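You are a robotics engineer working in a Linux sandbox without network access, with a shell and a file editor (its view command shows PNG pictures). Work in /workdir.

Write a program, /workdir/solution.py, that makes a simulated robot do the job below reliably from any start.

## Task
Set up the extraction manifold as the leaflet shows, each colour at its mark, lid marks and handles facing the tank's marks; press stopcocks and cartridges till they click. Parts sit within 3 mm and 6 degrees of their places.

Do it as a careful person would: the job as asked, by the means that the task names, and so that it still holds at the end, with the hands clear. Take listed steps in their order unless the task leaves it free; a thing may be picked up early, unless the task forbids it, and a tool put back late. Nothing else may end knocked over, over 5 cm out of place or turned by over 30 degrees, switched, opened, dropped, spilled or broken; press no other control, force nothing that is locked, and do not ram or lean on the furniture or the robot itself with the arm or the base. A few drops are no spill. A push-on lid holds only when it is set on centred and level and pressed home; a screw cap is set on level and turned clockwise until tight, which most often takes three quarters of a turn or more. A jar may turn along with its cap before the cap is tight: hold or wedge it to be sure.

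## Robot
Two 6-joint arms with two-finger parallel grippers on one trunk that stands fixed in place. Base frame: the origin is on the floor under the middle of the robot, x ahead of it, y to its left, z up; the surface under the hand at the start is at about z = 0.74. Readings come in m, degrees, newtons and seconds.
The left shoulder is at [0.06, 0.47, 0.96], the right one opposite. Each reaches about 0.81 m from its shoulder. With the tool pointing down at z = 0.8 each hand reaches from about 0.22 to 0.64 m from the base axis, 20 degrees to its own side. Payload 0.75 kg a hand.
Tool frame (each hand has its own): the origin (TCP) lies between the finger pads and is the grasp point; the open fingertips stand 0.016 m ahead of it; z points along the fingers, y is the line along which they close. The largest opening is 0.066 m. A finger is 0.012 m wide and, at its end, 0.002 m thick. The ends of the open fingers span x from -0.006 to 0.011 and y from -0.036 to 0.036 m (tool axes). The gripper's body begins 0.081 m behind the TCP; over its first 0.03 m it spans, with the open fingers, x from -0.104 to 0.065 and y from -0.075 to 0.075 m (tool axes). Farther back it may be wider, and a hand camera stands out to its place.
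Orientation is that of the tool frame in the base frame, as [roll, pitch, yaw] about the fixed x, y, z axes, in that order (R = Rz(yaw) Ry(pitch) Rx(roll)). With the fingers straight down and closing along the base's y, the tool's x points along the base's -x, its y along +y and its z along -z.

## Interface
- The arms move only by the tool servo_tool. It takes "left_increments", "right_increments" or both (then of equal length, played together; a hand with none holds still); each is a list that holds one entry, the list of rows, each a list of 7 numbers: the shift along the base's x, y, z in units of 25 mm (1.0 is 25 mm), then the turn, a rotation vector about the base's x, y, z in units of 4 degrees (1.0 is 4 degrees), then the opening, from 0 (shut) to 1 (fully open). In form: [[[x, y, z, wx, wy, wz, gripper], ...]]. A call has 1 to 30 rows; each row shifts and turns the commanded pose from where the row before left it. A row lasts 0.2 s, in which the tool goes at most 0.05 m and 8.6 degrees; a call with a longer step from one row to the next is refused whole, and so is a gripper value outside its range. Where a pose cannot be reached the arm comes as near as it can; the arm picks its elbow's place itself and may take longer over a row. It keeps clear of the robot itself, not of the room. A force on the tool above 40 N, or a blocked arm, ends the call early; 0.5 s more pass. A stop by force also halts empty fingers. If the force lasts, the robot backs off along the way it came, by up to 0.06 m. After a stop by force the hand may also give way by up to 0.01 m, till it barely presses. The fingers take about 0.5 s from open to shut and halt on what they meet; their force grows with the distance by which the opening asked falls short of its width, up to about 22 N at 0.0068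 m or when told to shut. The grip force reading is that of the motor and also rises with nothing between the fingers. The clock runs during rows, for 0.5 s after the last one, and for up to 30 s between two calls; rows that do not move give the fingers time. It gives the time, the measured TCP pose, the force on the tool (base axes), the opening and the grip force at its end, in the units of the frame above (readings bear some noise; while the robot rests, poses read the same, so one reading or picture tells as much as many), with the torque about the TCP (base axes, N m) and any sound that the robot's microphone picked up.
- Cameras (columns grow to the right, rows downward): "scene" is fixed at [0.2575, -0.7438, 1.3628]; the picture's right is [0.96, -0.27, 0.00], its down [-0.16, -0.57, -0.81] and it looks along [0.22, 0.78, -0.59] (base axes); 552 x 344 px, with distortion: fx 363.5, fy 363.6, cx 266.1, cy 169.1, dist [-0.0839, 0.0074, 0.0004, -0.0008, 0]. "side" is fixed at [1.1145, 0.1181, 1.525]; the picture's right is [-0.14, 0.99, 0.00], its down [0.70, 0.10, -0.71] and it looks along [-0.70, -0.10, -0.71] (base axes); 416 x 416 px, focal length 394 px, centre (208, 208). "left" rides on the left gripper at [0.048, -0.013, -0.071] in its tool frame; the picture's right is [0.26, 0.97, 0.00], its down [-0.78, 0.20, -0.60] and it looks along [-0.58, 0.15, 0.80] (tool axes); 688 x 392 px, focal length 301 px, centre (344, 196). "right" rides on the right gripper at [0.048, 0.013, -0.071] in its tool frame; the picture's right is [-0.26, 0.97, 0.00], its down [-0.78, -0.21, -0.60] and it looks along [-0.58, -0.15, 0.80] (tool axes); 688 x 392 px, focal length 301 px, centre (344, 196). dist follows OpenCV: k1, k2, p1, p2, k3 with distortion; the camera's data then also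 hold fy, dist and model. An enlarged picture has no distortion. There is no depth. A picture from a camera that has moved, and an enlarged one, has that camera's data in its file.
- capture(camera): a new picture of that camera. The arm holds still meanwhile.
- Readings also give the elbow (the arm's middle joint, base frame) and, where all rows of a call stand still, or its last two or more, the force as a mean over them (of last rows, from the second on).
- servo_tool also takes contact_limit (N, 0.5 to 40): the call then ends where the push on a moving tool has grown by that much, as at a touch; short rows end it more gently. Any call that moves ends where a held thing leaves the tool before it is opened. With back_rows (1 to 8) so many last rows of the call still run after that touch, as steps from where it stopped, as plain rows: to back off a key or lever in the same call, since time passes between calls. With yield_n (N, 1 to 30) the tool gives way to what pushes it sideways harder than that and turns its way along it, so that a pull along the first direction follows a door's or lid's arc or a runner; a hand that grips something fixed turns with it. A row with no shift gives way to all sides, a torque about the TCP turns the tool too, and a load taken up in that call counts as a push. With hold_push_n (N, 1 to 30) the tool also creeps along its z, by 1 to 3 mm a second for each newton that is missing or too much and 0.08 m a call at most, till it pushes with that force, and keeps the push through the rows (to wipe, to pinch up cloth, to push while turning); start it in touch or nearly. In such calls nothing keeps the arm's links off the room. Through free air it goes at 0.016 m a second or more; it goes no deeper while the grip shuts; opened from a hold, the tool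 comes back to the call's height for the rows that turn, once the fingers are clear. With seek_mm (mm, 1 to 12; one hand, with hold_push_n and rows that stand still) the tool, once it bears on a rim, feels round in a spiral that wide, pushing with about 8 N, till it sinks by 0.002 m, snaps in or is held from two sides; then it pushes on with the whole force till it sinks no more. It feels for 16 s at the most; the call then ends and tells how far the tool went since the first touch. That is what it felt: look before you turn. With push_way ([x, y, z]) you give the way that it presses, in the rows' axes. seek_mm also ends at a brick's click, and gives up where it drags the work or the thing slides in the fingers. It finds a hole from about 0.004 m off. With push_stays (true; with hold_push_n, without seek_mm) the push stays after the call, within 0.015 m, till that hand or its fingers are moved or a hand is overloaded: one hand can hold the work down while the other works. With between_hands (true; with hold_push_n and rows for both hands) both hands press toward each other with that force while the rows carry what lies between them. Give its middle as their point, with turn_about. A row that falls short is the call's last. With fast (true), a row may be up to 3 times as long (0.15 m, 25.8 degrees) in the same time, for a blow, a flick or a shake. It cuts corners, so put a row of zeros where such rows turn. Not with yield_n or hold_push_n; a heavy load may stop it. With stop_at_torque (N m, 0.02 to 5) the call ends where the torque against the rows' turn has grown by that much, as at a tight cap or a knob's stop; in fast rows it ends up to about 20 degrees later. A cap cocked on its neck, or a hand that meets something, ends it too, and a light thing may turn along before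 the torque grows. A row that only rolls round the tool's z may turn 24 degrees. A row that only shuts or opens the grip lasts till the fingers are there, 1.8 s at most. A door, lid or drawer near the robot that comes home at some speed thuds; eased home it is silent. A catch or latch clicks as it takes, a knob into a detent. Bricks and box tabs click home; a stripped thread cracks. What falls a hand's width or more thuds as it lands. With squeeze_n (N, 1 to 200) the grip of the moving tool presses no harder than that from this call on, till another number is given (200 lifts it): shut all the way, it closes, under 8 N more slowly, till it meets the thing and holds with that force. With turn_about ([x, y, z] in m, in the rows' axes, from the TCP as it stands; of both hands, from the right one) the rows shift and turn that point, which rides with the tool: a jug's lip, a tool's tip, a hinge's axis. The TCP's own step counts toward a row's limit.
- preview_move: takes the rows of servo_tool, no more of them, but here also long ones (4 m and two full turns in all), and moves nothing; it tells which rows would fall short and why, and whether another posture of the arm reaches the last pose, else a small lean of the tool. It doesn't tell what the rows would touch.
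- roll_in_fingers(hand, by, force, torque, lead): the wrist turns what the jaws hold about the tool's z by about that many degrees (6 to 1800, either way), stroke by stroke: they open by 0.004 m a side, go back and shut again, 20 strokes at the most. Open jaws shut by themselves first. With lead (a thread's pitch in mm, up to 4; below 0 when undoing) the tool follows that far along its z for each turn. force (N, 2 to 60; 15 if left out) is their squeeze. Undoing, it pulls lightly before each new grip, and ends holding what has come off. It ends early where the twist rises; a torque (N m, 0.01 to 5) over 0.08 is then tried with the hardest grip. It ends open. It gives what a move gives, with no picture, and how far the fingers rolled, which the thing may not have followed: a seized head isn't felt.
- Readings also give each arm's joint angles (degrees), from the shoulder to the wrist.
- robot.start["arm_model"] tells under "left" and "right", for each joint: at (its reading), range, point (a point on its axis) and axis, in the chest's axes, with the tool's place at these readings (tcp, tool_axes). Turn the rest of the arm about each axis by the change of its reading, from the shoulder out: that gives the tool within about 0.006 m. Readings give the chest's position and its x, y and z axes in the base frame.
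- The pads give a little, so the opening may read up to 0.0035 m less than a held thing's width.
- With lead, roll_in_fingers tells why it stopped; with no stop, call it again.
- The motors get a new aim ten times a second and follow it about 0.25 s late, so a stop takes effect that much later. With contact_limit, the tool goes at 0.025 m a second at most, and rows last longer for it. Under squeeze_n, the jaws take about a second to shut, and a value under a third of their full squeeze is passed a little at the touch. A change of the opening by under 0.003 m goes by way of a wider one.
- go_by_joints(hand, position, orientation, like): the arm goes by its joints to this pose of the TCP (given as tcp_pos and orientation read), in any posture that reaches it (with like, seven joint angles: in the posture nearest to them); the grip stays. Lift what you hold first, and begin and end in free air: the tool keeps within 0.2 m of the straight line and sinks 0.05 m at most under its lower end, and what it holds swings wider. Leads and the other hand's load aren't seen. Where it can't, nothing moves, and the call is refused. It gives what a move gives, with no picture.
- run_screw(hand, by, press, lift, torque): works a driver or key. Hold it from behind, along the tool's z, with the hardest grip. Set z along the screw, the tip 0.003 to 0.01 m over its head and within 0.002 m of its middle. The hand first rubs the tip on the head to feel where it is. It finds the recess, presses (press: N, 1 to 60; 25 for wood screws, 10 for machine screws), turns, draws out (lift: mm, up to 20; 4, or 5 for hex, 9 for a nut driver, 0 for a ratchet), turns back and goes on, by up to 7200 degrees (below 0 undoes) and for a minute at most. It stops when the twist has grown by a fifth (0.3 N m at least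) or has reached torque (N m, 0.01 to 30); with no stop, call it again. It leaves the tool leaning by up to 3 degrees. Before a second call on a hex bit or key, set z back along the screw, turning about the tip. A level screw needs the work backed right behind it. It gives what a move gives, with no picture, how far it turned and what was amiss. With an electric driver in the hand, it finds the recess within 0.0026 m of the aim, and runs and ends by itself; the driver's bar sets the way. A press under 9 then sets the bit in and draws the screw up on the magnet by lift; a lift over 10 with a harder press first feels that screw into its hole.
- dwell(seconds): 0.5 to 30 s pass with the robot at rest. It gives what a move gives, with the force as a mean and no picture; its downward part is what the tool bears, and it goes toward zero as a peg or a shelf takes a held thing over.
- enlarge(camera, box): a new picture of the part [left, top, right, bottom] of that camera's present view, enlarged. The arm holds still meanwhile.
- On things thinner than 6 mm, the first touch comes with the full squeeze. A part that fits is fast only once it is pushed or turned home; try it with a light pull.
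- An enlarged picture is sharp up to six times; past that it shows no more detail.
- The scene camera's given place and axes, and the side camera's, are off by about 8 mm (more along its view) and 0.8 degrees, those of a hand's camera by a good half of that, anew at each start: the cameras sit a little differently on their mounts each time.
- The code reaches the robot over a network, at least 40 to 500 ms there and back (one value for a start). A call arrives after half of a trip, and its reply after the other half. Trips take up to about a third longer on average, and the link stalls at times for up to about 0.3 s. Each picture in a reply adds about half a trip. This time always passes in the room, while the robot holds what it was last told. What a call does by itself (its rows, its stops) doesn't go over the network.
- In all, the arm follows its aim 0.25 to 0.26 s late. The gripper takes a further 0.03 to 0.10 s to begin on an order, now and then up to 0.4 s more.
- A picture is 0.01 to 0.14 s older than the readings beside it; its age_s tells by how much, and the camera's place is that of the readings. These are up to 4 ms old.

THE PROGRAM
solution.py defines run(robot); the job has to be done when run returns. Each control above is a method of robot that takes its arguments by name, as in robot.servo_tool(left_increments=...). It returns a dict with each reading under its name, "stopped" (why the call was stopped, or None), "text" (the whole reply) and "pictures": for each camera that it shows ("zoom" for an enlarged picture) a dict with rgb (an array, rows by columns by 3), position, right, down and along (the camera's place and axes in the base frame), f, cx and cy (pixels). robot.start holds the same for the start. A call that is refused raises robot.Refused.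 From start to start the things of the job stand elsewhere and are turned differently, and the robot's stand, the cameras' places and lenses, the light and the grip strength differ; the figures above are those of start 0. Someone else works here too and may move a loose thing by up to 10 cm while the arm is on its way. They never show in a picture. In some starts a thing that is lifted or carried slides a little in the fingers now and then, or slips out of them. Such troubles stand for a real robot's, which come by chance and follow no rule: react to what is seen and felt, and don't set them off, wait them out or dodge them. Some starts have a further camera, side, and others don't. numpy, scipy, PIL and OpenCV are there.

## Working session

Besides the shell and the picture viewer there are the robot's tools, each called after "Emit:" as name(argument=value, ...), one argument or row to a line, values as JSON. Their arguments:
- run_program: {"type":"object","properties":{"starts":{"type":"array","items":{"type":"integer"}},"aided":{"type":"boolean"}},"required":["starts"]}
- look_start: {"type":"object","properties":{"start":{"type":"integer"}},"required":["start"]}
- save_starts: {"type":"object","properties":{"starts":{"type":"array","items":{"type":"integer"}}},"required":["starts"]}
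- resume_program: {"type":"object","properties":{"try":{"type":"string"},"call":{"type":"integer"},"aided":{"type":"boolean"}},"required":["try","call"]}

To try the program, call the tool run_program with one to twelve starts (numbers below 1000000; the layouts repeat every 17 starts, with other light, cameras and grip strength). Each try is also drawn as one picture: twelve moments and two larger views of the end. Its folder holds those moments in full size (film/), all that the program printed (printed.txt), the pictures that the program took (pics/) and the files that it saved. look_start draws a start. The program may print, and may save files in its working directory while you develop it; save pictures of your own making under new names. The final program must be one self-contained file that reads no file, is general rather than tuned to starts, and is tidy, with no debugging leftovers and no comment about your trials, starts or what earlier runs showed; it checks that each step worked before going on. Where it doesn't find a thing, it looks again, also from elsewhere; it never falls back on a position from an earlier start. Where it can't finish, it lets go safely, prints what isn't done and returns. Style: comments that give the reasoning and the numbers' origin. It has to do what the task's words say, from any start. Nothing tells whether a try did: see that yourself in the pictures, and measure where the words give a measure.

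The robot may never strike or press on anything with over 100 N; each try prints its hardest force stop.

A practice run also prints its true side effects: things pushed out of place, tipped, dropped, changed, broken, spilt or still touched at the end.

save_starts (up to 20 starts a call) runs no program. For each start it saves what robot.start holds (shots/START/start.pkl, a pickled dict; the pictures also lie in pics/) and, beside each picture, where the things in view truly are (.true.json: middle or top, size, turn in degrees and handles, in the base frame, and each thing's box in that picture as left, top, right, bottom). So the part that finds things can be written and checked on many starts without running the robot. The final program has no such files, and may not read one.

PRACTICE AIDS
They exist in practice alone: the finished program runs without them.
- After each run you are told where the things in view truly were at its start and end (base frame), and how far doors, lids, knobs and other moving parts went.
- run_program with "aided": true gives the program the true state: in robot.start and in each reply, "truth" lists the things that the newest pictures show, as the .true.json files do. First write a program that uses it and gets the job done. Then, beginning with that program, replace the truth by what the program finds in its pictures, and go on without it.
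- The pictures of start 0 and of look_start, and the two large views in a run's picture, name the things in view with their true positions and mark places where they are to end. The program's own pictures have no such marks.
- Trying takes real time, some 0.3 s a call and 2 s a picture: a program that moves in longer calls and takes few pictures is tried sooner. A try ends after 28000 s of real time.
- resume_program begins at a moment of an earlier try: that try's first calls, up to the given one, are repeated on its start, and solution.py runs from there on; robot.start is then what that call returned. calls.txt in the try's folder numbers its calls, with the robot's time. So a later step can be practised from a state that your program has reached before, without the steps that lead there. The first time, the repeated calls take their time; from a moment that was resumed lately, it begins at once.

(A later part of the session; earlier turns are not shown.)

View /tmp/a.png

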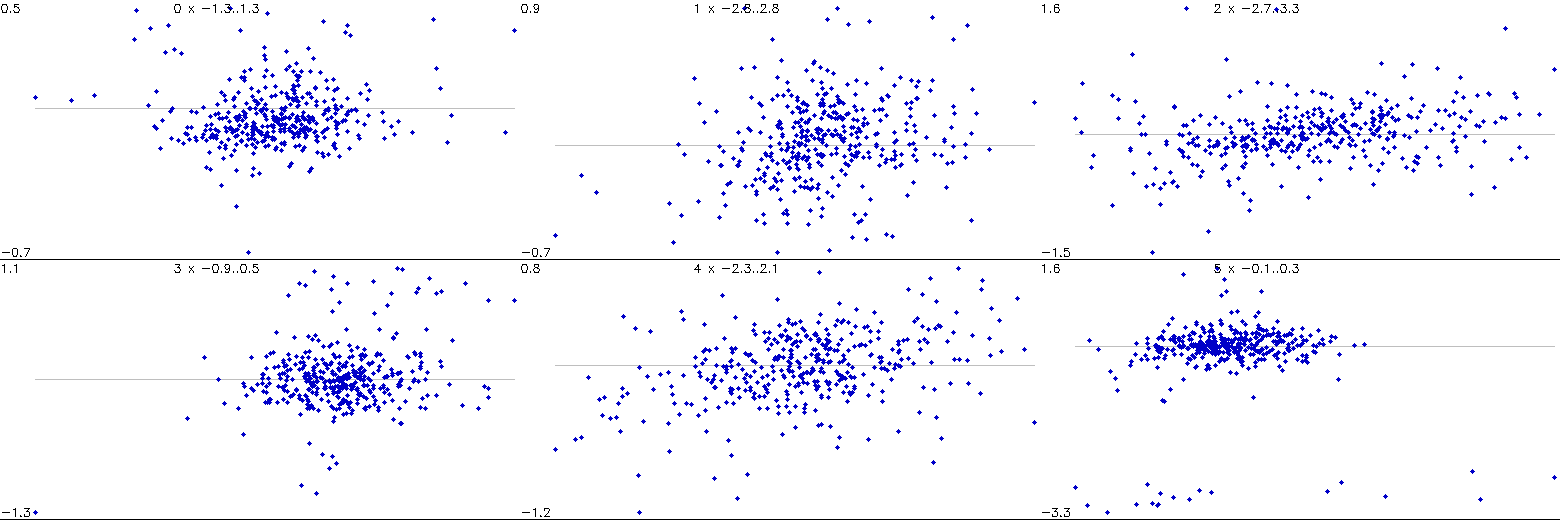

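```bash
cd /workdir && ls && wc -l src/*.py dev/*.py && cat mk.sh && cat src/a_geometry.py src/b_shapes.py
```

```text
__pycache__
dev
mk.sh
mont.py
pics
runs
shots
solution.py
src
start0
tab.py
    93 src/a_geometry.py
   142 src/b_shapes.py
   127 src/c_models.py
   235 src/d_vision.py
   131 src/e_kinematics.py
   170 src/f_arm.py
   168 src/g_cell.py
   203 src/i_plan.py
    81 src/j_parts.py
   158 src/k_steps.py
    11 dev/a1.py
    30 dev/aid1.py
    66 dev/base0.py
    80 dev/dbg.py
    12 dev/e1.py
    25 dev/e2.py
    35 dev/e3.py
    38 dev/e4.py
    15 dev/g1.py
    19 dev/g2.py
    26 dev/g3.py
    27 dev/g4.py
    13 dev/g5.py
    42 dev/g6.py
    40 dev/g7.py
    27 dev/g8.py
    13 dev/m1.py
     6 dev/m2.py
    19 dev/m3.py
    15 dev/m4.py
    36 dev/models0.py
    19 dev/p1.py
    12 dev/p2.py
    10 dev/p3.py
     1 dev/parts.py
    10 dev/util0.py
    45 dev/v0.py
    45 dev/v1.py
    23 dev/x1.py
  2268 total
#!/bin/bash
# usage: mk.sh [extra files]
cd /workdir; cat src/*.py "$@" > solution.py; python3 -m py_compile solution.py
import functools
import itertools

import cv2
import numpy as np
from scipy.spatial.transform import Rotation

DEG = np.pi / 180
MM = 1e-3
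UP = np.array([0.0, 0.0, 1.0])


# ------------------------------------------------------------------------------------------
# Rigid poses: 4 x 4 matrices in metres. Most helpers also take stacks of them.
# ------------------------------------------------------------------------------------------

def unit(v):
    v = np.asarray(v, float)
    return v / (np.linalg.norm(v, axis=-1, keepdims=True) + 1e-12)


def turn(axis, angle):
    """Pose that turns by angle about the x (0), y (1) or z (2) axis."""
    angle = np.asarray(angle, float)
    pose = np.tile(np.eye(4), angle.shape + (1, 1))
    i, j = (axis + 1) % 3, (axis + 2) % 3
    pose[..., i, i] = pose[..., j, j] = np.cos(angle)
    pose[..., j, i] = np.sin(angle)
    pose[..., i, j] = -np.sin(angle)
    return pose


def shift(x=0.0, y=0.0, z=0.0):
    place = np.stack(np.broadcast_arrays(x, y, z), -1).astype(float)
    pose = np.tile(np.eye(4), place.shape[:-1] + (1, 1))
    pose[..., :3, 3] = place
    return pose


def inverse(pose):
    out = np.array(pose, float)
    out[..., :3, :3] = np.swapaxes(pose[..., :3, :3], -1, -2)
    out[..., :3, 3] = -(out[..., :3, :3] @ pose[..., :3, 3:])[..., 0]
    return out


def carry(pose, points):
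    """Points given in the pose's frame, expressed in the outer frame."""
    points = np.asarray(points)
    if points.ndim == 1:
        return pose[..., :3, :3] @ points + pose[..., :3, 3]
    return points @ np.swapaxes(pose[..., :3, :3], -1, -2) + pose[..., None, :3, 3]


def nudged(pose, step):
    """The pose shifted by step[:3] and turned about its own origin by step[3:] (outer axes)."""
    out = pose.copy()
    out[:3, :3] = cv2.Rodrigues(np.array(step[3:], float))[0] @ pose[:3, :3]
    out[:3, 3] += step[:3]
    return out


def step_between(start, end):
    """The step with which nudged() takes start to end."""
    return np.r_[end[:3, 3] - start[:3, 3],
                 Rotation.from_matrix(end[:3, :3] @ start[:3, :3].T).as_rotvec()]


def apart(a, b):
    """Distance and angle between two poses."""
    step = step_between(a, b)
    return np.linalg.norm(step[:3]), np.linalg.norm(step[3:])


def angle_between(a, b):
    return np.arccos(np.clip(np.sum(unit(a) * unit(b), -1), -1, 1))


def heading(v):
    return np.arctan2(v[..., 1], v[..., 0])


def wrapped(angle):
    return (angle + np.pi) % (2 * np.pi) - np.pi


def cross(a, b):
    """np.cross for rows of three, without its overhead."""
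    return np.stack([a[..., 1] * b[..., 2] - a[..., 2] * b[..., 1],
                     a[..., 2] * b[..., 0] - a[..., 0] * b[..., 2],
                     a[..., 0] * b[..., 1] - a[..., 1] * b[..., 0]], -1)


# ------------------------------------------------------------------------------------------
# Shapes: every thing is a few convex solids, which serve both for seeing and for keeping clear.
# ------------------------------------------------------------------------------------------

# Paints, by rank: where two meet in a picture, the edge is sought by the one named first.
RED, YELLOW, GREEN, BLUE, DARK, WHITE, SLATE, GREY, PLAIN = range(9)
COLOURS = {RED: "red", YELLOW: "yellow", GREEN: "green", BLUE: "blue"}


class Block:
    """A convex solid with eight corners (mm), numbered like a cube's: 4 x + 2 y + z."""
    FACES = ((0, 1, 3, 2), (4, 6, 7, 5), (0, 4, 5, 1), (2, 3, 7, 6), (0, 2, 6, 4), (1, 5, 7, 3))

    def __init__(self, paint, corners):
        self.paint = paint
        self.corners = corners = np.asarray(corners, float) * MM
        planes = []
        for a, b, c, d in self.FACES:
            normal = unit(cross(corners[c] - corners[a], corners[d] - corners[b]) / MM ** 2)
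            normal *= np.sign(normal @ (corners[a] - corners.mean(0)))
            planes.append(np.r_[normal, (corners @ normal).max()])
        self.planes = np.array(planes)
        points, ways = [], []
        for a, bit in itertools.product(range(8), (1, 2, 4)):
            along = corners[a | bit] - corners[a]
            length = np.linalg.norm(along)
            under_print = not a & 1 and np.linalg.norm(corners[a | 1] - corners[a]) < 0.5 * MM
            if length > 2 * MM and not under_print:
                count = int(np.sqrt(length / MM) * 1.2)
                points += [corners[a] + along * (k + 0.7) / (count + 0.4) for k in range(count)]
                ways += [along / length] * count
        self.edges = np.array(points), np.array(ways)

    def skin(self, spacing):
        """Points all over the surface, at most spacing apart."""
        c = self.corners.reshape(2, 2, 2, 3)
        lengths = [np.linalg.norm(np.diff(c, axis=k), axis=-1).max() for k in range(3)]
        grid = np.stack(np.meshgrid(*[np.linspace(0, 1, int(n / spacing) + 2) for n in lengths]), -1)
        grid = grid.reshape(-1, 3)
        grid = grid[((grid == 0) | (grid == 1)).any(1)]
        share = np.stack([1 - grid, grid], -1)
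        return np.einsum("ni,nj,nk,ijkd->nd", share[:, 0], share[:, 1], share[:, 2], c)


def box(paint, xs, ys, zs):
    return Block(paint, list(itertools.product(xs, ys, zs)))


def span(size, middle=0.0):
    return middle - size / 2, middle + size / 2


class Round:
    """A cylinder or cut cone (mm) along the z of its frame; rims tells which rims show an edge."""

    def __init__(self, paint, zs, radius, top_radius=None, at=(0, 0), frame=np.eye(4), rims=(0, 1)):
        self.paint = paint
        self.frame = frame @ shift(at[0] * MM, at[1] * MM)
        self.zs = np.array(zs, float) * MM
        self.radii = np.array([radius, radius if top_radius is None else top_radius], float) * MM
        self.slope = np.diff(self.radii)[0] / np.diff(self.zs)[0]
        around = turn(2, np.arange(16) * np.pi / 8)
        outward, tangent = around[:, :3, 0], around[:, :3, 1]
        sides = np.c_[outward - self.slope * UP, np.full(16, self.radii[0] - self.slope * self.zs[0])]
        planes = np.r_[sides / np.hypot(1, self.slope), [[0, 0, -1, -self.zs[0]], [0, 0, 1, self.zs[1]]]]
        normals = planes[:, :3] @ self.frame[:3, :3].T
        self.planes = np.c_[normals, planes[:, 3] + normals @ self.frame[:3, 3]]
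        rings = [carry(self.frame, outward * r + UP * z) for r, z in zip(self.radii, self.zs)]
        self.corners = np.concatenate(rings)
        self.edges = (np.array([rings[k] for k in rims]).reshape(-1, 3),
                      np.tile(tangent @ self.frame[:3, :3].T, (len(rims), 1)))
        count = int(np.sqrt(np.diff(self.zs)[0] / MM) * 1.8) if np.diff(self.zs)[0] > 2 * MM else 0
        self.shares = (np.arange(count) + 0.7) / (count + 0.4)

    def flanks(self, eye):
        """Points and directions along the two lines at which the eye's rays graze the side."""
        local = (eye - self.frame[:3, 3]) @ self.frame[:3, :3]
        grazing = (self.radii[0] + self.slope * (local[2] - self.zs[0])) / (np.hypot(*local[:2]) + 1e-9)
        if abs(grazing) > 0.95 or not len(self.shares):
            return np.zeros((0, 3)), np.zeros((0, 3))
        angles = np.arctan2(local[1], local[0]) + np.arccos(grazing) * np.array([-1, 1])
        outward = np.cos(angles)[:, None] * self.frame[:3, 0] + np.sin(angles)[:, None] * self.frame[:3, 1]
        low, high = [self.frame[:3, 3] + outward * r + self.frame[:3, 2] * z
                     for r, z in zip(self.radii, self.zs)]
        points = low[:, None] + (high - low)[:, None] * self.shares[:, None]
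        return points.reshape(-1, 3), np.repeat(unit(high - low), len(self.shares), 0)

    def skin(self, spacing):
        low, high = self.corners.reshape(2, 16, 3)[:, ::1 if self.radii.max() > 1.3 * spacing else 2]
        shares = np.linspace(0, 1, int(np.diff(self.zs)[0] / spacing) + 2)
        return (low + (high - low) * shares[:, None, None]).reshape(-1, 3)


class Shape:
    """Several solids in one frame. Unseen ones, like glass, only count for keeping clear."""

    def __init__(self, solids, unseen=()):
        self.solids = list(solids)
        self.bodies = [s for s in self.solids + list(unseen) if np.ptp(s.corners, axis=0).min() > 0.5 * MM]
        self.planes = np.concatenate([s.planes for s in self.solids]).astype(np.float32)
        self.first_plane = np.cumsum([0] + [len(s.planes) for s in self.solids])
        self.paints = np.array([s.paint for s in self.solids])
        self.corners = np.concatenate([s.corners for s in self.solids + list(unseen)])
        self.middle = (self.corners.min(0) + self.corners.max(0)) / 2
        self.half = np.ptp(self.corners, axis=0) / 2
        self.radius = np.linalg.norm(self.corners - self.middle, axis=1).max()
        self.edges = [np.concatenate(part) for part in zip(*[s.edges for s in self.solids])]

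    def skin(self):
        return np.concatenate([body.skin(np.clip(self.radius / 10, 4 * MM, 12 * MM)) for body in self.bodies])

    def cast(self, eye, points, shrink=0.0):
        """Where the ray from the eye to each point first meets the shape (1: at the point), and the paint."""
        normals = self.planes[:, :3]
        room = (self.planes[:, 3] - shrink - normals @ eye).astype(np.float32)[:, None]
        rate = normals @ (points - eye).astype(np.float32).T + np.float32(1e-12)
        reach = room / rate
        ins, outs = np.where(rate < 0, reach, np.float32(0)), np.where(rate > 0, reach, np.float32(1e9))
        hits = np.empty((len(self.solids), len(points)), np.float32)
        for k, (a, b) in enumerate(zip(self.first_plane, self.first_plane[1:])):
            enter = ins[a:b].max(0)
            hits[k] = np.where(enter < outs[a:b].min(0), enter, np.inf)
        nearest = hits.min(0)
        return nearest, np.where(np.isfinite(nearest), self.paints[hits.argmin(0)], PLAIN)

    def lines(self, eye):
        """Points and directions on all lines that may show as an edge from the eye."""
        parts = [self.edges] + [s.flanks(eye) for s in self.solids if isinstance(s, Round)]
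        return [np.concatenate(part) for part in zip(*parts)]

    def distances(self, points, far):
        """How far outside the shape each point lies (on the low side near corners), up to far."""
        out = np.full(len(points), far, np.float32)
        near = np.flatnonzero((np.abs(points - self.middle) < self.half + far).all(1))
        if len(near):
            close = points[near].T
            for body in self.bodies:
                out[near] = np.minimum(out[near], (body.planes[:, :3] @ close - body.planes[:, 3:]).max(0))
        return out
```

```bash
cd /workdir && cat src/c_models.py src/d_vision.py
```

```text
# ------------------------------------------------------------------------------------------
# The things. Sizes are in mm, measured on the parts by fitting outlines to close-up pictures.
# Each frame has z up from the foot, x along the row of four, and the marks on the -y side.
# ------------------------------------------------------------------------------------------

BENCH = 0.74
SEATS = {RED: -60, YELLOW: -20, GREEN: 20, BLUE: 60}  # marks 1 to 4 along the tank, rack and lid
BOARD_TOP = 8
TANK_FLOOR, TANK_RIM = 11, 110
POST_X, POST_TOP, RACK_FLOOR, RACK_DECK = 94, 90, 3, 50
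LID_UNDERSIDE, LID_TOP, PORT_TOP = 22.8, 32.8, 40.8
TUBE_TOP, STOPCOCK_TOP, CARTRIDGE_TOP = 82, 29, 73
TIP = 7  # length of the tips with which stopcocks and cartridges plug in


def tank_shape():
    marks = [box(colour, span(22, x), span(12.7, -42.7), (8.1, 8.2)) for colour, x in SEATS.items()]
    glass = [box(PLAIN, span(236), span(5, side * 27.5), (8, TANK_RIM)) for side in (-1, 1)]
    glass += [box(PLAIN, span(5, side * 115.5), span(60), (8, TANK_RIM)) for side in (-1, 1)]
    gauge = box(PLAIN, (118, 160), span(44), (30, 100))
    base = [box(DARK, span(256), span(110), (0, 8)), box(WHITE, span(170), span(17, -42.7), (8, 8.1))]
    return Shape(base + marks, glass + [gauge])


def rack_shape():
    plates = [box(WHITE, span(222), span(46), (top - 3, top)) for top in (RACK_FLOOR, 18, RACK_DECK)]
    posts = [Round(WHITE, (RACK_DECK, POST_TOP), 6, at=(side * POST_X, 0)) for side in (-1, 1)]
    holes = [Round(PLAIN, (RACK_DECK, RACK_DECK + 0.1), 8.5, at=(x, 0), rims=(1,)) for x in SEATS.values()]
    return Shape(plates + posts + holes)


def lid_shape():
    marks = [box(colour, span(21, x), span(10, -21), (LID_TOP, LID_TOP + 0.1)) for colour, x in SEATS.items()]
    ports = [Round(DARK, (LID_TOP, PORT_TOP), 5.75, at=(x, 0)) for x in SEATS.values()]
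    legs = [Round(DARK, (4, LID_UNDERSIDE), 3.75, at=at, rims=()) for at in itertools.product(span(217), span(40))]
    underneath = box(PLAIN, span(222), span(46), (0, LID_UNDERSIDE))
    return Shape([box(WHITE, span(236), span(60), (LID_UNDERSIDE, LID_TOP))] + marks + ports + legs, [underneath])


def tube_shape(colour):
    bore = Round(PLAIN, (76, 76.05), 8.1, rims=())  # seen from inside, the band is too dull to count
    return Shape([Round(colour, (60, 76), 8.1), bore], [Round(PLAIN, (0, TUBE_TOP), 8)])


def tip_solids():
    return [Round(WHITE, (0, 0.6), 1.5, 2.1, rims=(0,)), Round(WHITE, (0.6, TIP), 2.1, rims=())]


def stopcock_shape(colour):
    hub = Round(colour, (4.5, 10), 4, frame=shift(z=14 * MM) @ turn(0, 90 * DEG), rims=())
    handle = box(colour, span(15.6), (-13.8, -10), span(5.2, 14))
    return Shape(tip_solids() + [Round(WHITE, (TIP, 21), 6.5), Round(WHITE, (21, STOPCOCK_TOP), 6), hub, handle])


def cartridge_shape(colour):
    return Shape(tip_solids() + [
        Round(WHITE, (TIP, 11), 4, 8, rims=(0,)), Round(WHITE, (11, 49), 8, rims=(0,)), Round(colour, (49, 65), 8.1),
        Round(WHITE, (65, 71), 8, rims=()), Round(WHITE, (71, CARTRIDGE_TOP), 10)])


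CUPS = (-78, -26, 26, 78)


def tube_board_shape():
    plate = [box(GREY, span(260), span(250), (7.7, BOARD_TOP)), box(WHITE, span(90), span(13, -117), (8, 8.1))]
    return Shape(plate + [Round(SLATE, (8, 29), 12, at=(x, -75)) for x in CUPS],
                 [box(PLAIN, span(260), span(250), (0, 8))] + [Round(PLAIN, (29, 32), 12, at=(x, -75)) for x in CUPS])


def cartridge_board_shape():
    plate = [box(GREY, span(220), span(170), (7.7, BOARD_TOP)), box(WHITE, span(90), span(14, -77), (8, 8.1))]
    stands = [(x, y, radius, top) for x in CUPS for y, radius, top in ((50, 12, 35), (-35, 6, 18))]
    rims = [Round(PLAIN, (top, top + 3), radius, at=(x, y)) for x, y, radius, top in stands]
    return Shape(plate + [Round(SLATE, (8, top), radius, at=(x, y)) for x, y, radius, top in stands],
                 [box(PLAIN, span(220), span(170), (0, 8))] + rims)


def leaflet_shape():
    """A sheet that leans back on its easel, taken as one wedge."""
    return Shape([Block(WHITE, [(x, y, z) for x in span(420) for y, z in ((-96, 0), (90, 265), (96, 0), (96, 265))])])


# The beam that carries the arms, their feet on it, and the mast behind them.
TRUNK = Shape([box(DARK, (-200, 175), span(1200), (0, 835)), box(DARK, (-200, -40), span(100), (835, 1600))]
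              + [Round(DARK, (835, 1000), 95, at=(60, y)) for y in span(940)])
FOREARM_SHAPE = Shape([Round(DARK, (-30, 330), 40)])

# A hand's frame has the tool's axes and its origin midway between the very ends of the fingers.
FINGERTIPS = shift(3 * MM, 0, 16 * MM)
# Cuts through a finger: z, its extent in x, and how far its inner and outer face lie beyond the gap.
FINGER_CUTS = [(0, (-5, 5), (0, 1.6)), (-22, (-12.1, 9.6), (1.9, 11)), (-45, (-19.5, 14.4), (3.8, 19.5)),
               (-64, (-26, 20), (4, 23)), (-97, (-30, 24), (2, 24))]


def finger_solids(gap, pieces):
    return [Block(DARK, [(cut[1][i], side * (gap / MM / 2 + cut[2][j]), cut[0])
                         for i in (0, 1) for j in (0, 1) for cut in (back, front)])
            for front, back in zip(FINGER_CUTS, FINGER_CUTS[1:pieces + 1]) for side in (-1, 1)]


class Hand:
    """A gripper at one opening: as a body, as what hides things from its own camera, and as points."""

    def __init__(self, gap):
        fingers = finger_solids(gap, 4)
        bulges = [box(DARK, (0, 29), span(24, side * (gap / MM / 2 + 13)), (-82, -55)) for side in (-1, 1)]
        rail, motor = box(DARK, (-28, 20), span(150), (-127, -97)), box(DARK, span(64), span(56), (-215, -127))
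        housing = box(DARK, (-108, -28), span(50), (-162, -112))
        camera = box(DARK, (20, 63), span(48), (-107, -81))
        self.body = Shape(fingers + bulges + [rail, motor, housing, camera])
        self.screen = Shape(fingers + bulges + [rail])
        # Points stand sparser away from the tips, and each then stands for a ball of half that spacing.
        spacings = [2.5, 2.5, 5, 5] + [8] * 6 + [14] * 4
        skins = [solid.skin(spacing * MM) for solid, spacing in zip(self.body.solids, spacings)]
        self.points = np.concatenate(skins)
        self.radii = np.interp(-self.points[:, 2], [0.015, 0.045, 0.1], [0, 1 * MM, 7 * MM])

    @staticmethod
    @functools.lru_cache(None)
    def _of(millimetres):
        return Hand(millimetres * MM)

    @staticmethod
    def at(gap):
        return Hand._of(max(0, round(gap / MM)))


# ------------------------------------------------------------------------------------------
# Seeing: a shape's outline is laid on the edges of one or more pictures.
# ------------------------------------------------------------------------------------------

# For each paint, the mix of red, green and blue that is higher inside it than beside it. The
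# colours' mixes sum to zero, so that shade and gloss make no edges in them.
EDGE_MIX = np.array([[1, -.75, -.25], [.6, .4, -1], [-.6, 1, -.4], [-.5, -.5, 1], [-.3, -.4, -.3],
                     [.6, 0, .4], [-.4, -.3, -.3], [1.2, -2.2, 1.2], [0, 0, 0]], np.float32)
# The step in that mix, as a share of the local brightness, that counts as a full edge.
FULL_EDGE = np.array([.25, .25, .14, .22, .22, .16, .16, .16, 1], np.float32)
# Hue (degrees), hue tolerance and least saturation of the four colours. The mat is green too,
# with a saturation of 0.2 to 0.3; brass and wood have hues under 40.
COLOUR_RANGE = {RED: (0, 18, .28), YELLOW: (49, 13, .33), GREEN: (133, 24, .38), BLUE: (222, 17, .33)}


class View:
    """A picture with its camera: pose has x to the right, y down and z along the view."""

    def __init__(self, picture, pose, gains=1.0, screens=()):
        self.pose = pose
        self.focal = float(picture["f"])
        self.centre = np.array([picture["cx"], picture["cy"]], float) - 0.5
        self.rgb, self.gains = picture["rgb"], np.float32(gains)
        self.size = np.array(self.rgb.shape[1::-1])
        self.screens = list(screens)  # (shape, pose) of what may hide the things looked for
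        self._blurred, self._colours = {}, None

    def image(self):
        return self.rgb.astype(np.float32) * self.gains

    def project(self, points):
        local = (points - self.pose[:3, 3]) @ self.pose[:3, :3]
        depth = np.maximum(local[..., 2], 1e-3)
        return self.centre + self.focal * local[..., :2] / depth[..., None], depth

    def rays(self, pixels):
        flat = (np.asarray(pixels, float) - self.centre) / self.focal
        return flat @ self.pose[:3, :2].T + self.pose[:3, 2]

    def at_height(self, pixels, height):
        rays = self.rays(pixels)
        return self.pose[:3, 3] + rays * ((height - self.pose[2, 3]) / np.minimum(rays[..., 2:], -1e-3))

    def within(self, pixels, margin=3):
        return ((pixels > margin) & (pixels < self.size - 1 - margin)).all(-1)

    def open_to(self, points):
        """Which points lie in the picture with none of the screens before them."""
        shown = self.within(self.project(points)[0])
        eye = self.pose[:3, 3]
        if not self.screens or not shown.any():
            return shown
        middles = np.array([carry(pose, shape.middle) for shape, pose in self.screens]) - eye
        radii = np.array([shape.radius for shape, _ in self.screens])
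        lengths = np.linalg.norm(points - eye, axis=1, keepdims=True)
        along = (points - eye) / lengths @ middles.T
        crossing = (np.sum(middles ** 2, 1) - along ** 2 < radii ** 2) & (along - radii < lengths)
        for k in np.flatnonzero(crossing.any(0)):
            shape, pose = self.screens[k]
            rays, back = shown & crossing[:, k], inverse(pose)
            if rays.any():
                shown[rays] = shape.cast(carry(back, eye), carry(back, points[rays]))[0] > 0.995
        return shown

    def blurred(self, sigma):
        if sigma not in self._blurred:
            self._blurred[sigma] = cv2.GaussianBlur(self.image, (0, 0), sigma)
        return self._blurred[sigma]

    def colours(self):
        """How surely each pixel is red, yellow, green or blue, from 0 to 1."""
        if self._colours is None:
            hue, saturation, value = cv2.split(cv2.cvtColor(self.blurred(0.8), cv2.COLOR_RGB2HSV))
            saturation = saturation * value / (value + 6)
            self._colours = np.dstack([
                np.clip((width - np.abs((hue - middle + 180) % 360 - 180)) / 6 + 0.5, 0, 1)
                * np.clip((saturation - least) / 0.1 + 0.5, 0, 1) * (value > 30)
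                for middle, width, least in COLOUR_RANGE.values()]).astype(np.float32)
        return self._colours

    def patches(self, mask, least=4):
        """Middle and area of the connected patches of a mask."""
        _, _, stats, middles = cv2.connectedComponentsWithStats(mask.astype(np.uint8))
        keep = 1 + np.flatnonzero(stats[1:, cv2.CC_STAT_AREA] >= least)
        return middles[keep], stats[keep, cv2.CC_STAT_AREA]


def pick_pixels(image, pixels):
    pixels = pixels.astype(np.float32)
    return cv2.remap(image, pixels[..., 0], pixels[..., 1], cv2.INTER_LINEAR, borderMode=cv2.BORDER_REPLICATE)


class Outline:
    """The edge points that a view should show of a shape, each with its normal and inner paint."""

    def __init__(self, view, shape, pose, screened=True):
        back = inverse(pose)
        eye = carry(back, view.pose[:3, 3])
        local, ways = shape.lines(eye)
        index = np.arange(len(local))
        if screened:
            index = index[view.open_to(carry(pose, local))]
        index = index[shape.cast(eye, local[index], shrink=0.25 * MM)[0] > 1]
        points = carry(pose, local[index])
        pixels, depth = view.project(points)
        along = view.project(points + ways[index] @ pose[:3, :3].T * 1e-4)[0] - pixels
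        end_on = np.linalg.norm(along, axis=1) < 0.2 * 1e-4 * view.focal / depth
        normals = unit(along)[:, ::-1] * [1, -1]
        aside = normals @ (back[:3, :3] @ view.pose[:3, :2]).T
        aside *= np.maximum(0.5 * MM, 1.3 * depth / view.focal)[:, None]
        _, paints = shape.cast(eye, np.r_[local[index] - aside, local[index] + aside])
        before, after = paints.reshape(2, -1)
        keep = (before != after) & ~end_on
        self.index, self.points, self.pixels, self.depth = index[keep], points[keep], pixels[keep], depth[keep]
        self.normals = (normals * np.where(before < after, 1, -1)[:, None])[keep]  # from inside to outside
        self.paints = np.minimum(before, after)[keep]
        self.view = view

    def contrast(self, pixels, gap, sigma):
        """The step in each point's mix across the pixels (points by tries), and that as a share of a full edge."""
        across = self.normals[:, None] * gap
        image = self.view.blurred(sigma)
        inner, outer = pick_pixels(image, pixels - across), pick_pixels(image, pixels + across)
        step = ((inner - outer) @ EDGE_MIX[self.paints][:, :, None])[..., 0]
        share = step / ((inner + outer) @ np.full(3, 1 / 6, np.float32) + 12) / FULL_EDGE[self.paints][:, None]
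        tinted = np.flatnonzero(self.paints <= BLUE)
        if len(tinted):
            sure = pick_pixels(self.view.colours(), (pixels - across - self.normals[:, None])[tinted])
            share[tinted] *= np.minimum(2 * sure[np.arange(len(tinted)), :, self.paints[tinted]], 1)
        white = self.paints == WHITE
        if white.any():
            red, green, blue = cv2.split(pick_pixels(image, (pixels - across - self.normals[:, None])[white]))
            low, high = np.minimum(np.minimum(red, green), blue), np.maximum(np.maximum(red, green), blue)
            share[white] = np.minimum(share[white], 1.5) * np.clip((low / (high + 6) - 0.72) / 0.08, 0, 1)
        return step, share * self.view.within(pixels, 1)

    def best_shift(self, reach, stride):
        """The shift in the picture, up to reach pixels, at which the most points lie on edges, and their count."""
        line = np.arange(-int(reach / stride), int(reach / stride) + 1) * stride
        shifts = np.stack(np.meshgrid(line, line), -1).reshape(-1, 2)
        shifts = shifts[np.linalg.norm(shifts, axis=1) <= reach + 1e-6].astype(np.float32)
        pixels = self.pixels.astype(np.float32)[:, None] + shifts
        _, share = self.contrast(pixels, max(1.0, 0.9 * stride), round(max(0.8, 0.35 * stride), 1))
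        votes = np.clip(share, -0.3, 1).sum(0)
        return shifts[votes.argmax()], votes.max()

    def nearest_edges(self, reach):
        """For each point, how far out along its normal the picture's edge lies (pixels), and how strong it is."""
        stride = max(1.0, reach / 8)
        offsets = np.arange(-round(reach / stride) - 1, round(reach / stride) + 2) * stride
        pixels = self.pixels[:, None] + self.normals[:, None] * offsets[:, None]
        step, share = self.contrast(pixels, 1.2 * stride, 0.8 if stride < 2 else 1.5)
        peak = (step[:, 1:-1] >= step[:, :-2]) & (step[:, 1:-1] >= step[:, 2:])
        merit = peak * np.sqrt(np.clip(share[:, 1:-1], 0, 2)) / (1 + 0.6 * (offsets[1:-1] / reach) ** 2)
        rows, best = np.arange(len(step)), merit.argmax(1) + 1
        a, b, c = step[rows, best - 1], step[rows, best], step[rows, best + 1]
        between = np.clip(0.5 * (c - a) / np.maximum(2 * b - a - c, 1e-3), -0.5, 0.5)
        strength = np.clip((share[rows, best] - 0.2) / 0.5, 0, 1) * peak[rows, best - 1]
        return offsets[best] + between * stride, strength

    def rates(self, origin):
        """Pixels that each point moves along its normal for a step of the shape about the origin."""
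        slant = np.sum(self.normals * (self.pixels - self.view.centre), 1) / self.view.focal
        rate = np.c_[self.normals, -slant] @ self.view.pose[:3, :3].T * (self.view.focal / self.depth)[:, None]
        return np.c_[rate, cross(self.points - origin, rate)]


class Fit:
    """A pose found in pictures. Of count outline points the share support lies on edges."""

    def __init__(self, pose, support=0.0, count=0, information=np.zeros((6, 6))):
        self.pose, self.support, self.count, self.information = pose, support, count, information

    @property
    def merit(self):
        """Support, marked down where so few points show that they might lie on edges by chance."""
        return self.support * self.count / (self.count + 8)


def belief(across, height, lean, spin):
    """Inverse covariance of a pose known to so many mm across and in height, and degrees of lean and spin."""
    return np.diag(np.array([across * MM, across * MM, height * MM, lean * DEG, lean * DEG, spin * DEG]) ** -2.0)


def refine(views, shape, pose, prior, reach=3 * MM, expected=None):
    """Fit the shape's pose to the views' edges, from a guess that is off by up to reach in the pictures."""
    expected = pose if expected is None else expected
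    fit = Fit(pose)
    for share in (1, 0.7, 0.45, 0.25, 0.12, 0.05, 0):
        information, pull, hits, count = np.zeros((6, 6)), np.zeros(6), 0.0, 0
        found = []
        for view in views:
            outline = Outline(view, shape, pose)
            if len(outline.points) < 6:
                continue
            per_metre = view.focal / np.median(outline.depth)
            # Rounded corners and facets put real edges some 0.1 mm off the plain solids' edges.
            noise = np.hypot(0.4, 0.1 * MM * per_metre)
            window = max(4 * noise, 2.0, share * reach * per_metre)
            offsets, strength = outline.nearest_edges(window)
            found.append((outline.rates(pose[:3, 3]), offsets, strength, max(noise, window / 4)))
            hits += np.sum(strength * (np.abs(offsets) < 2.6 * noise))
            count += len(offsets)
        if not found:
            return Fit(pose)
        step = np.zeros(6)
        for slack in (2.5, 1.5, 1.2):
            information[:], pull[:] = 0, 0
            for rates, offsets, strength, scale in found:
                weight = strength / scale ** 2 / (1 + ((offsets - rates @ step) / (slack * scale)) ** 2) ** 2
                information += rates.T @ (rates * weight[:, None])
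                pull += rates.T @ (weight * offsets)
            step = np.linalg.solve(information + prior, pull + prior @ step_between(pose, expected))
        pose = nudged(pose, step)
        fit = Fit(pose, hits / count, count, information)
    return fit


def slide(view, shape, pose, reach, stride, level=True):
    """Move the pose, level or else across the view, to where its outline matches best; also gives the match."""
    outline = Outline(view, shape, pose, screened=False)
    if len(outline.points) < 6:
        return pose, 0.0
    middle = outline.points.mean(0)
    pixel, depth = view.project(middle)
    per_metre = view.focal / depth
    offset, votes = outline.best_shift(reach * per_metre, max(1.2, stride * per_metre))
    if level and view.rays(pixel + offset)[2] < -0.3:
        moved = view.at_height(pixel + offset, middle[2])
    else:
        moved = view.pose[:3, 3] + view.rays(pixel + offset) * depth
    return shift(*(moved - middle)) @ pose, votes / (len(outline.points) + 8)
```

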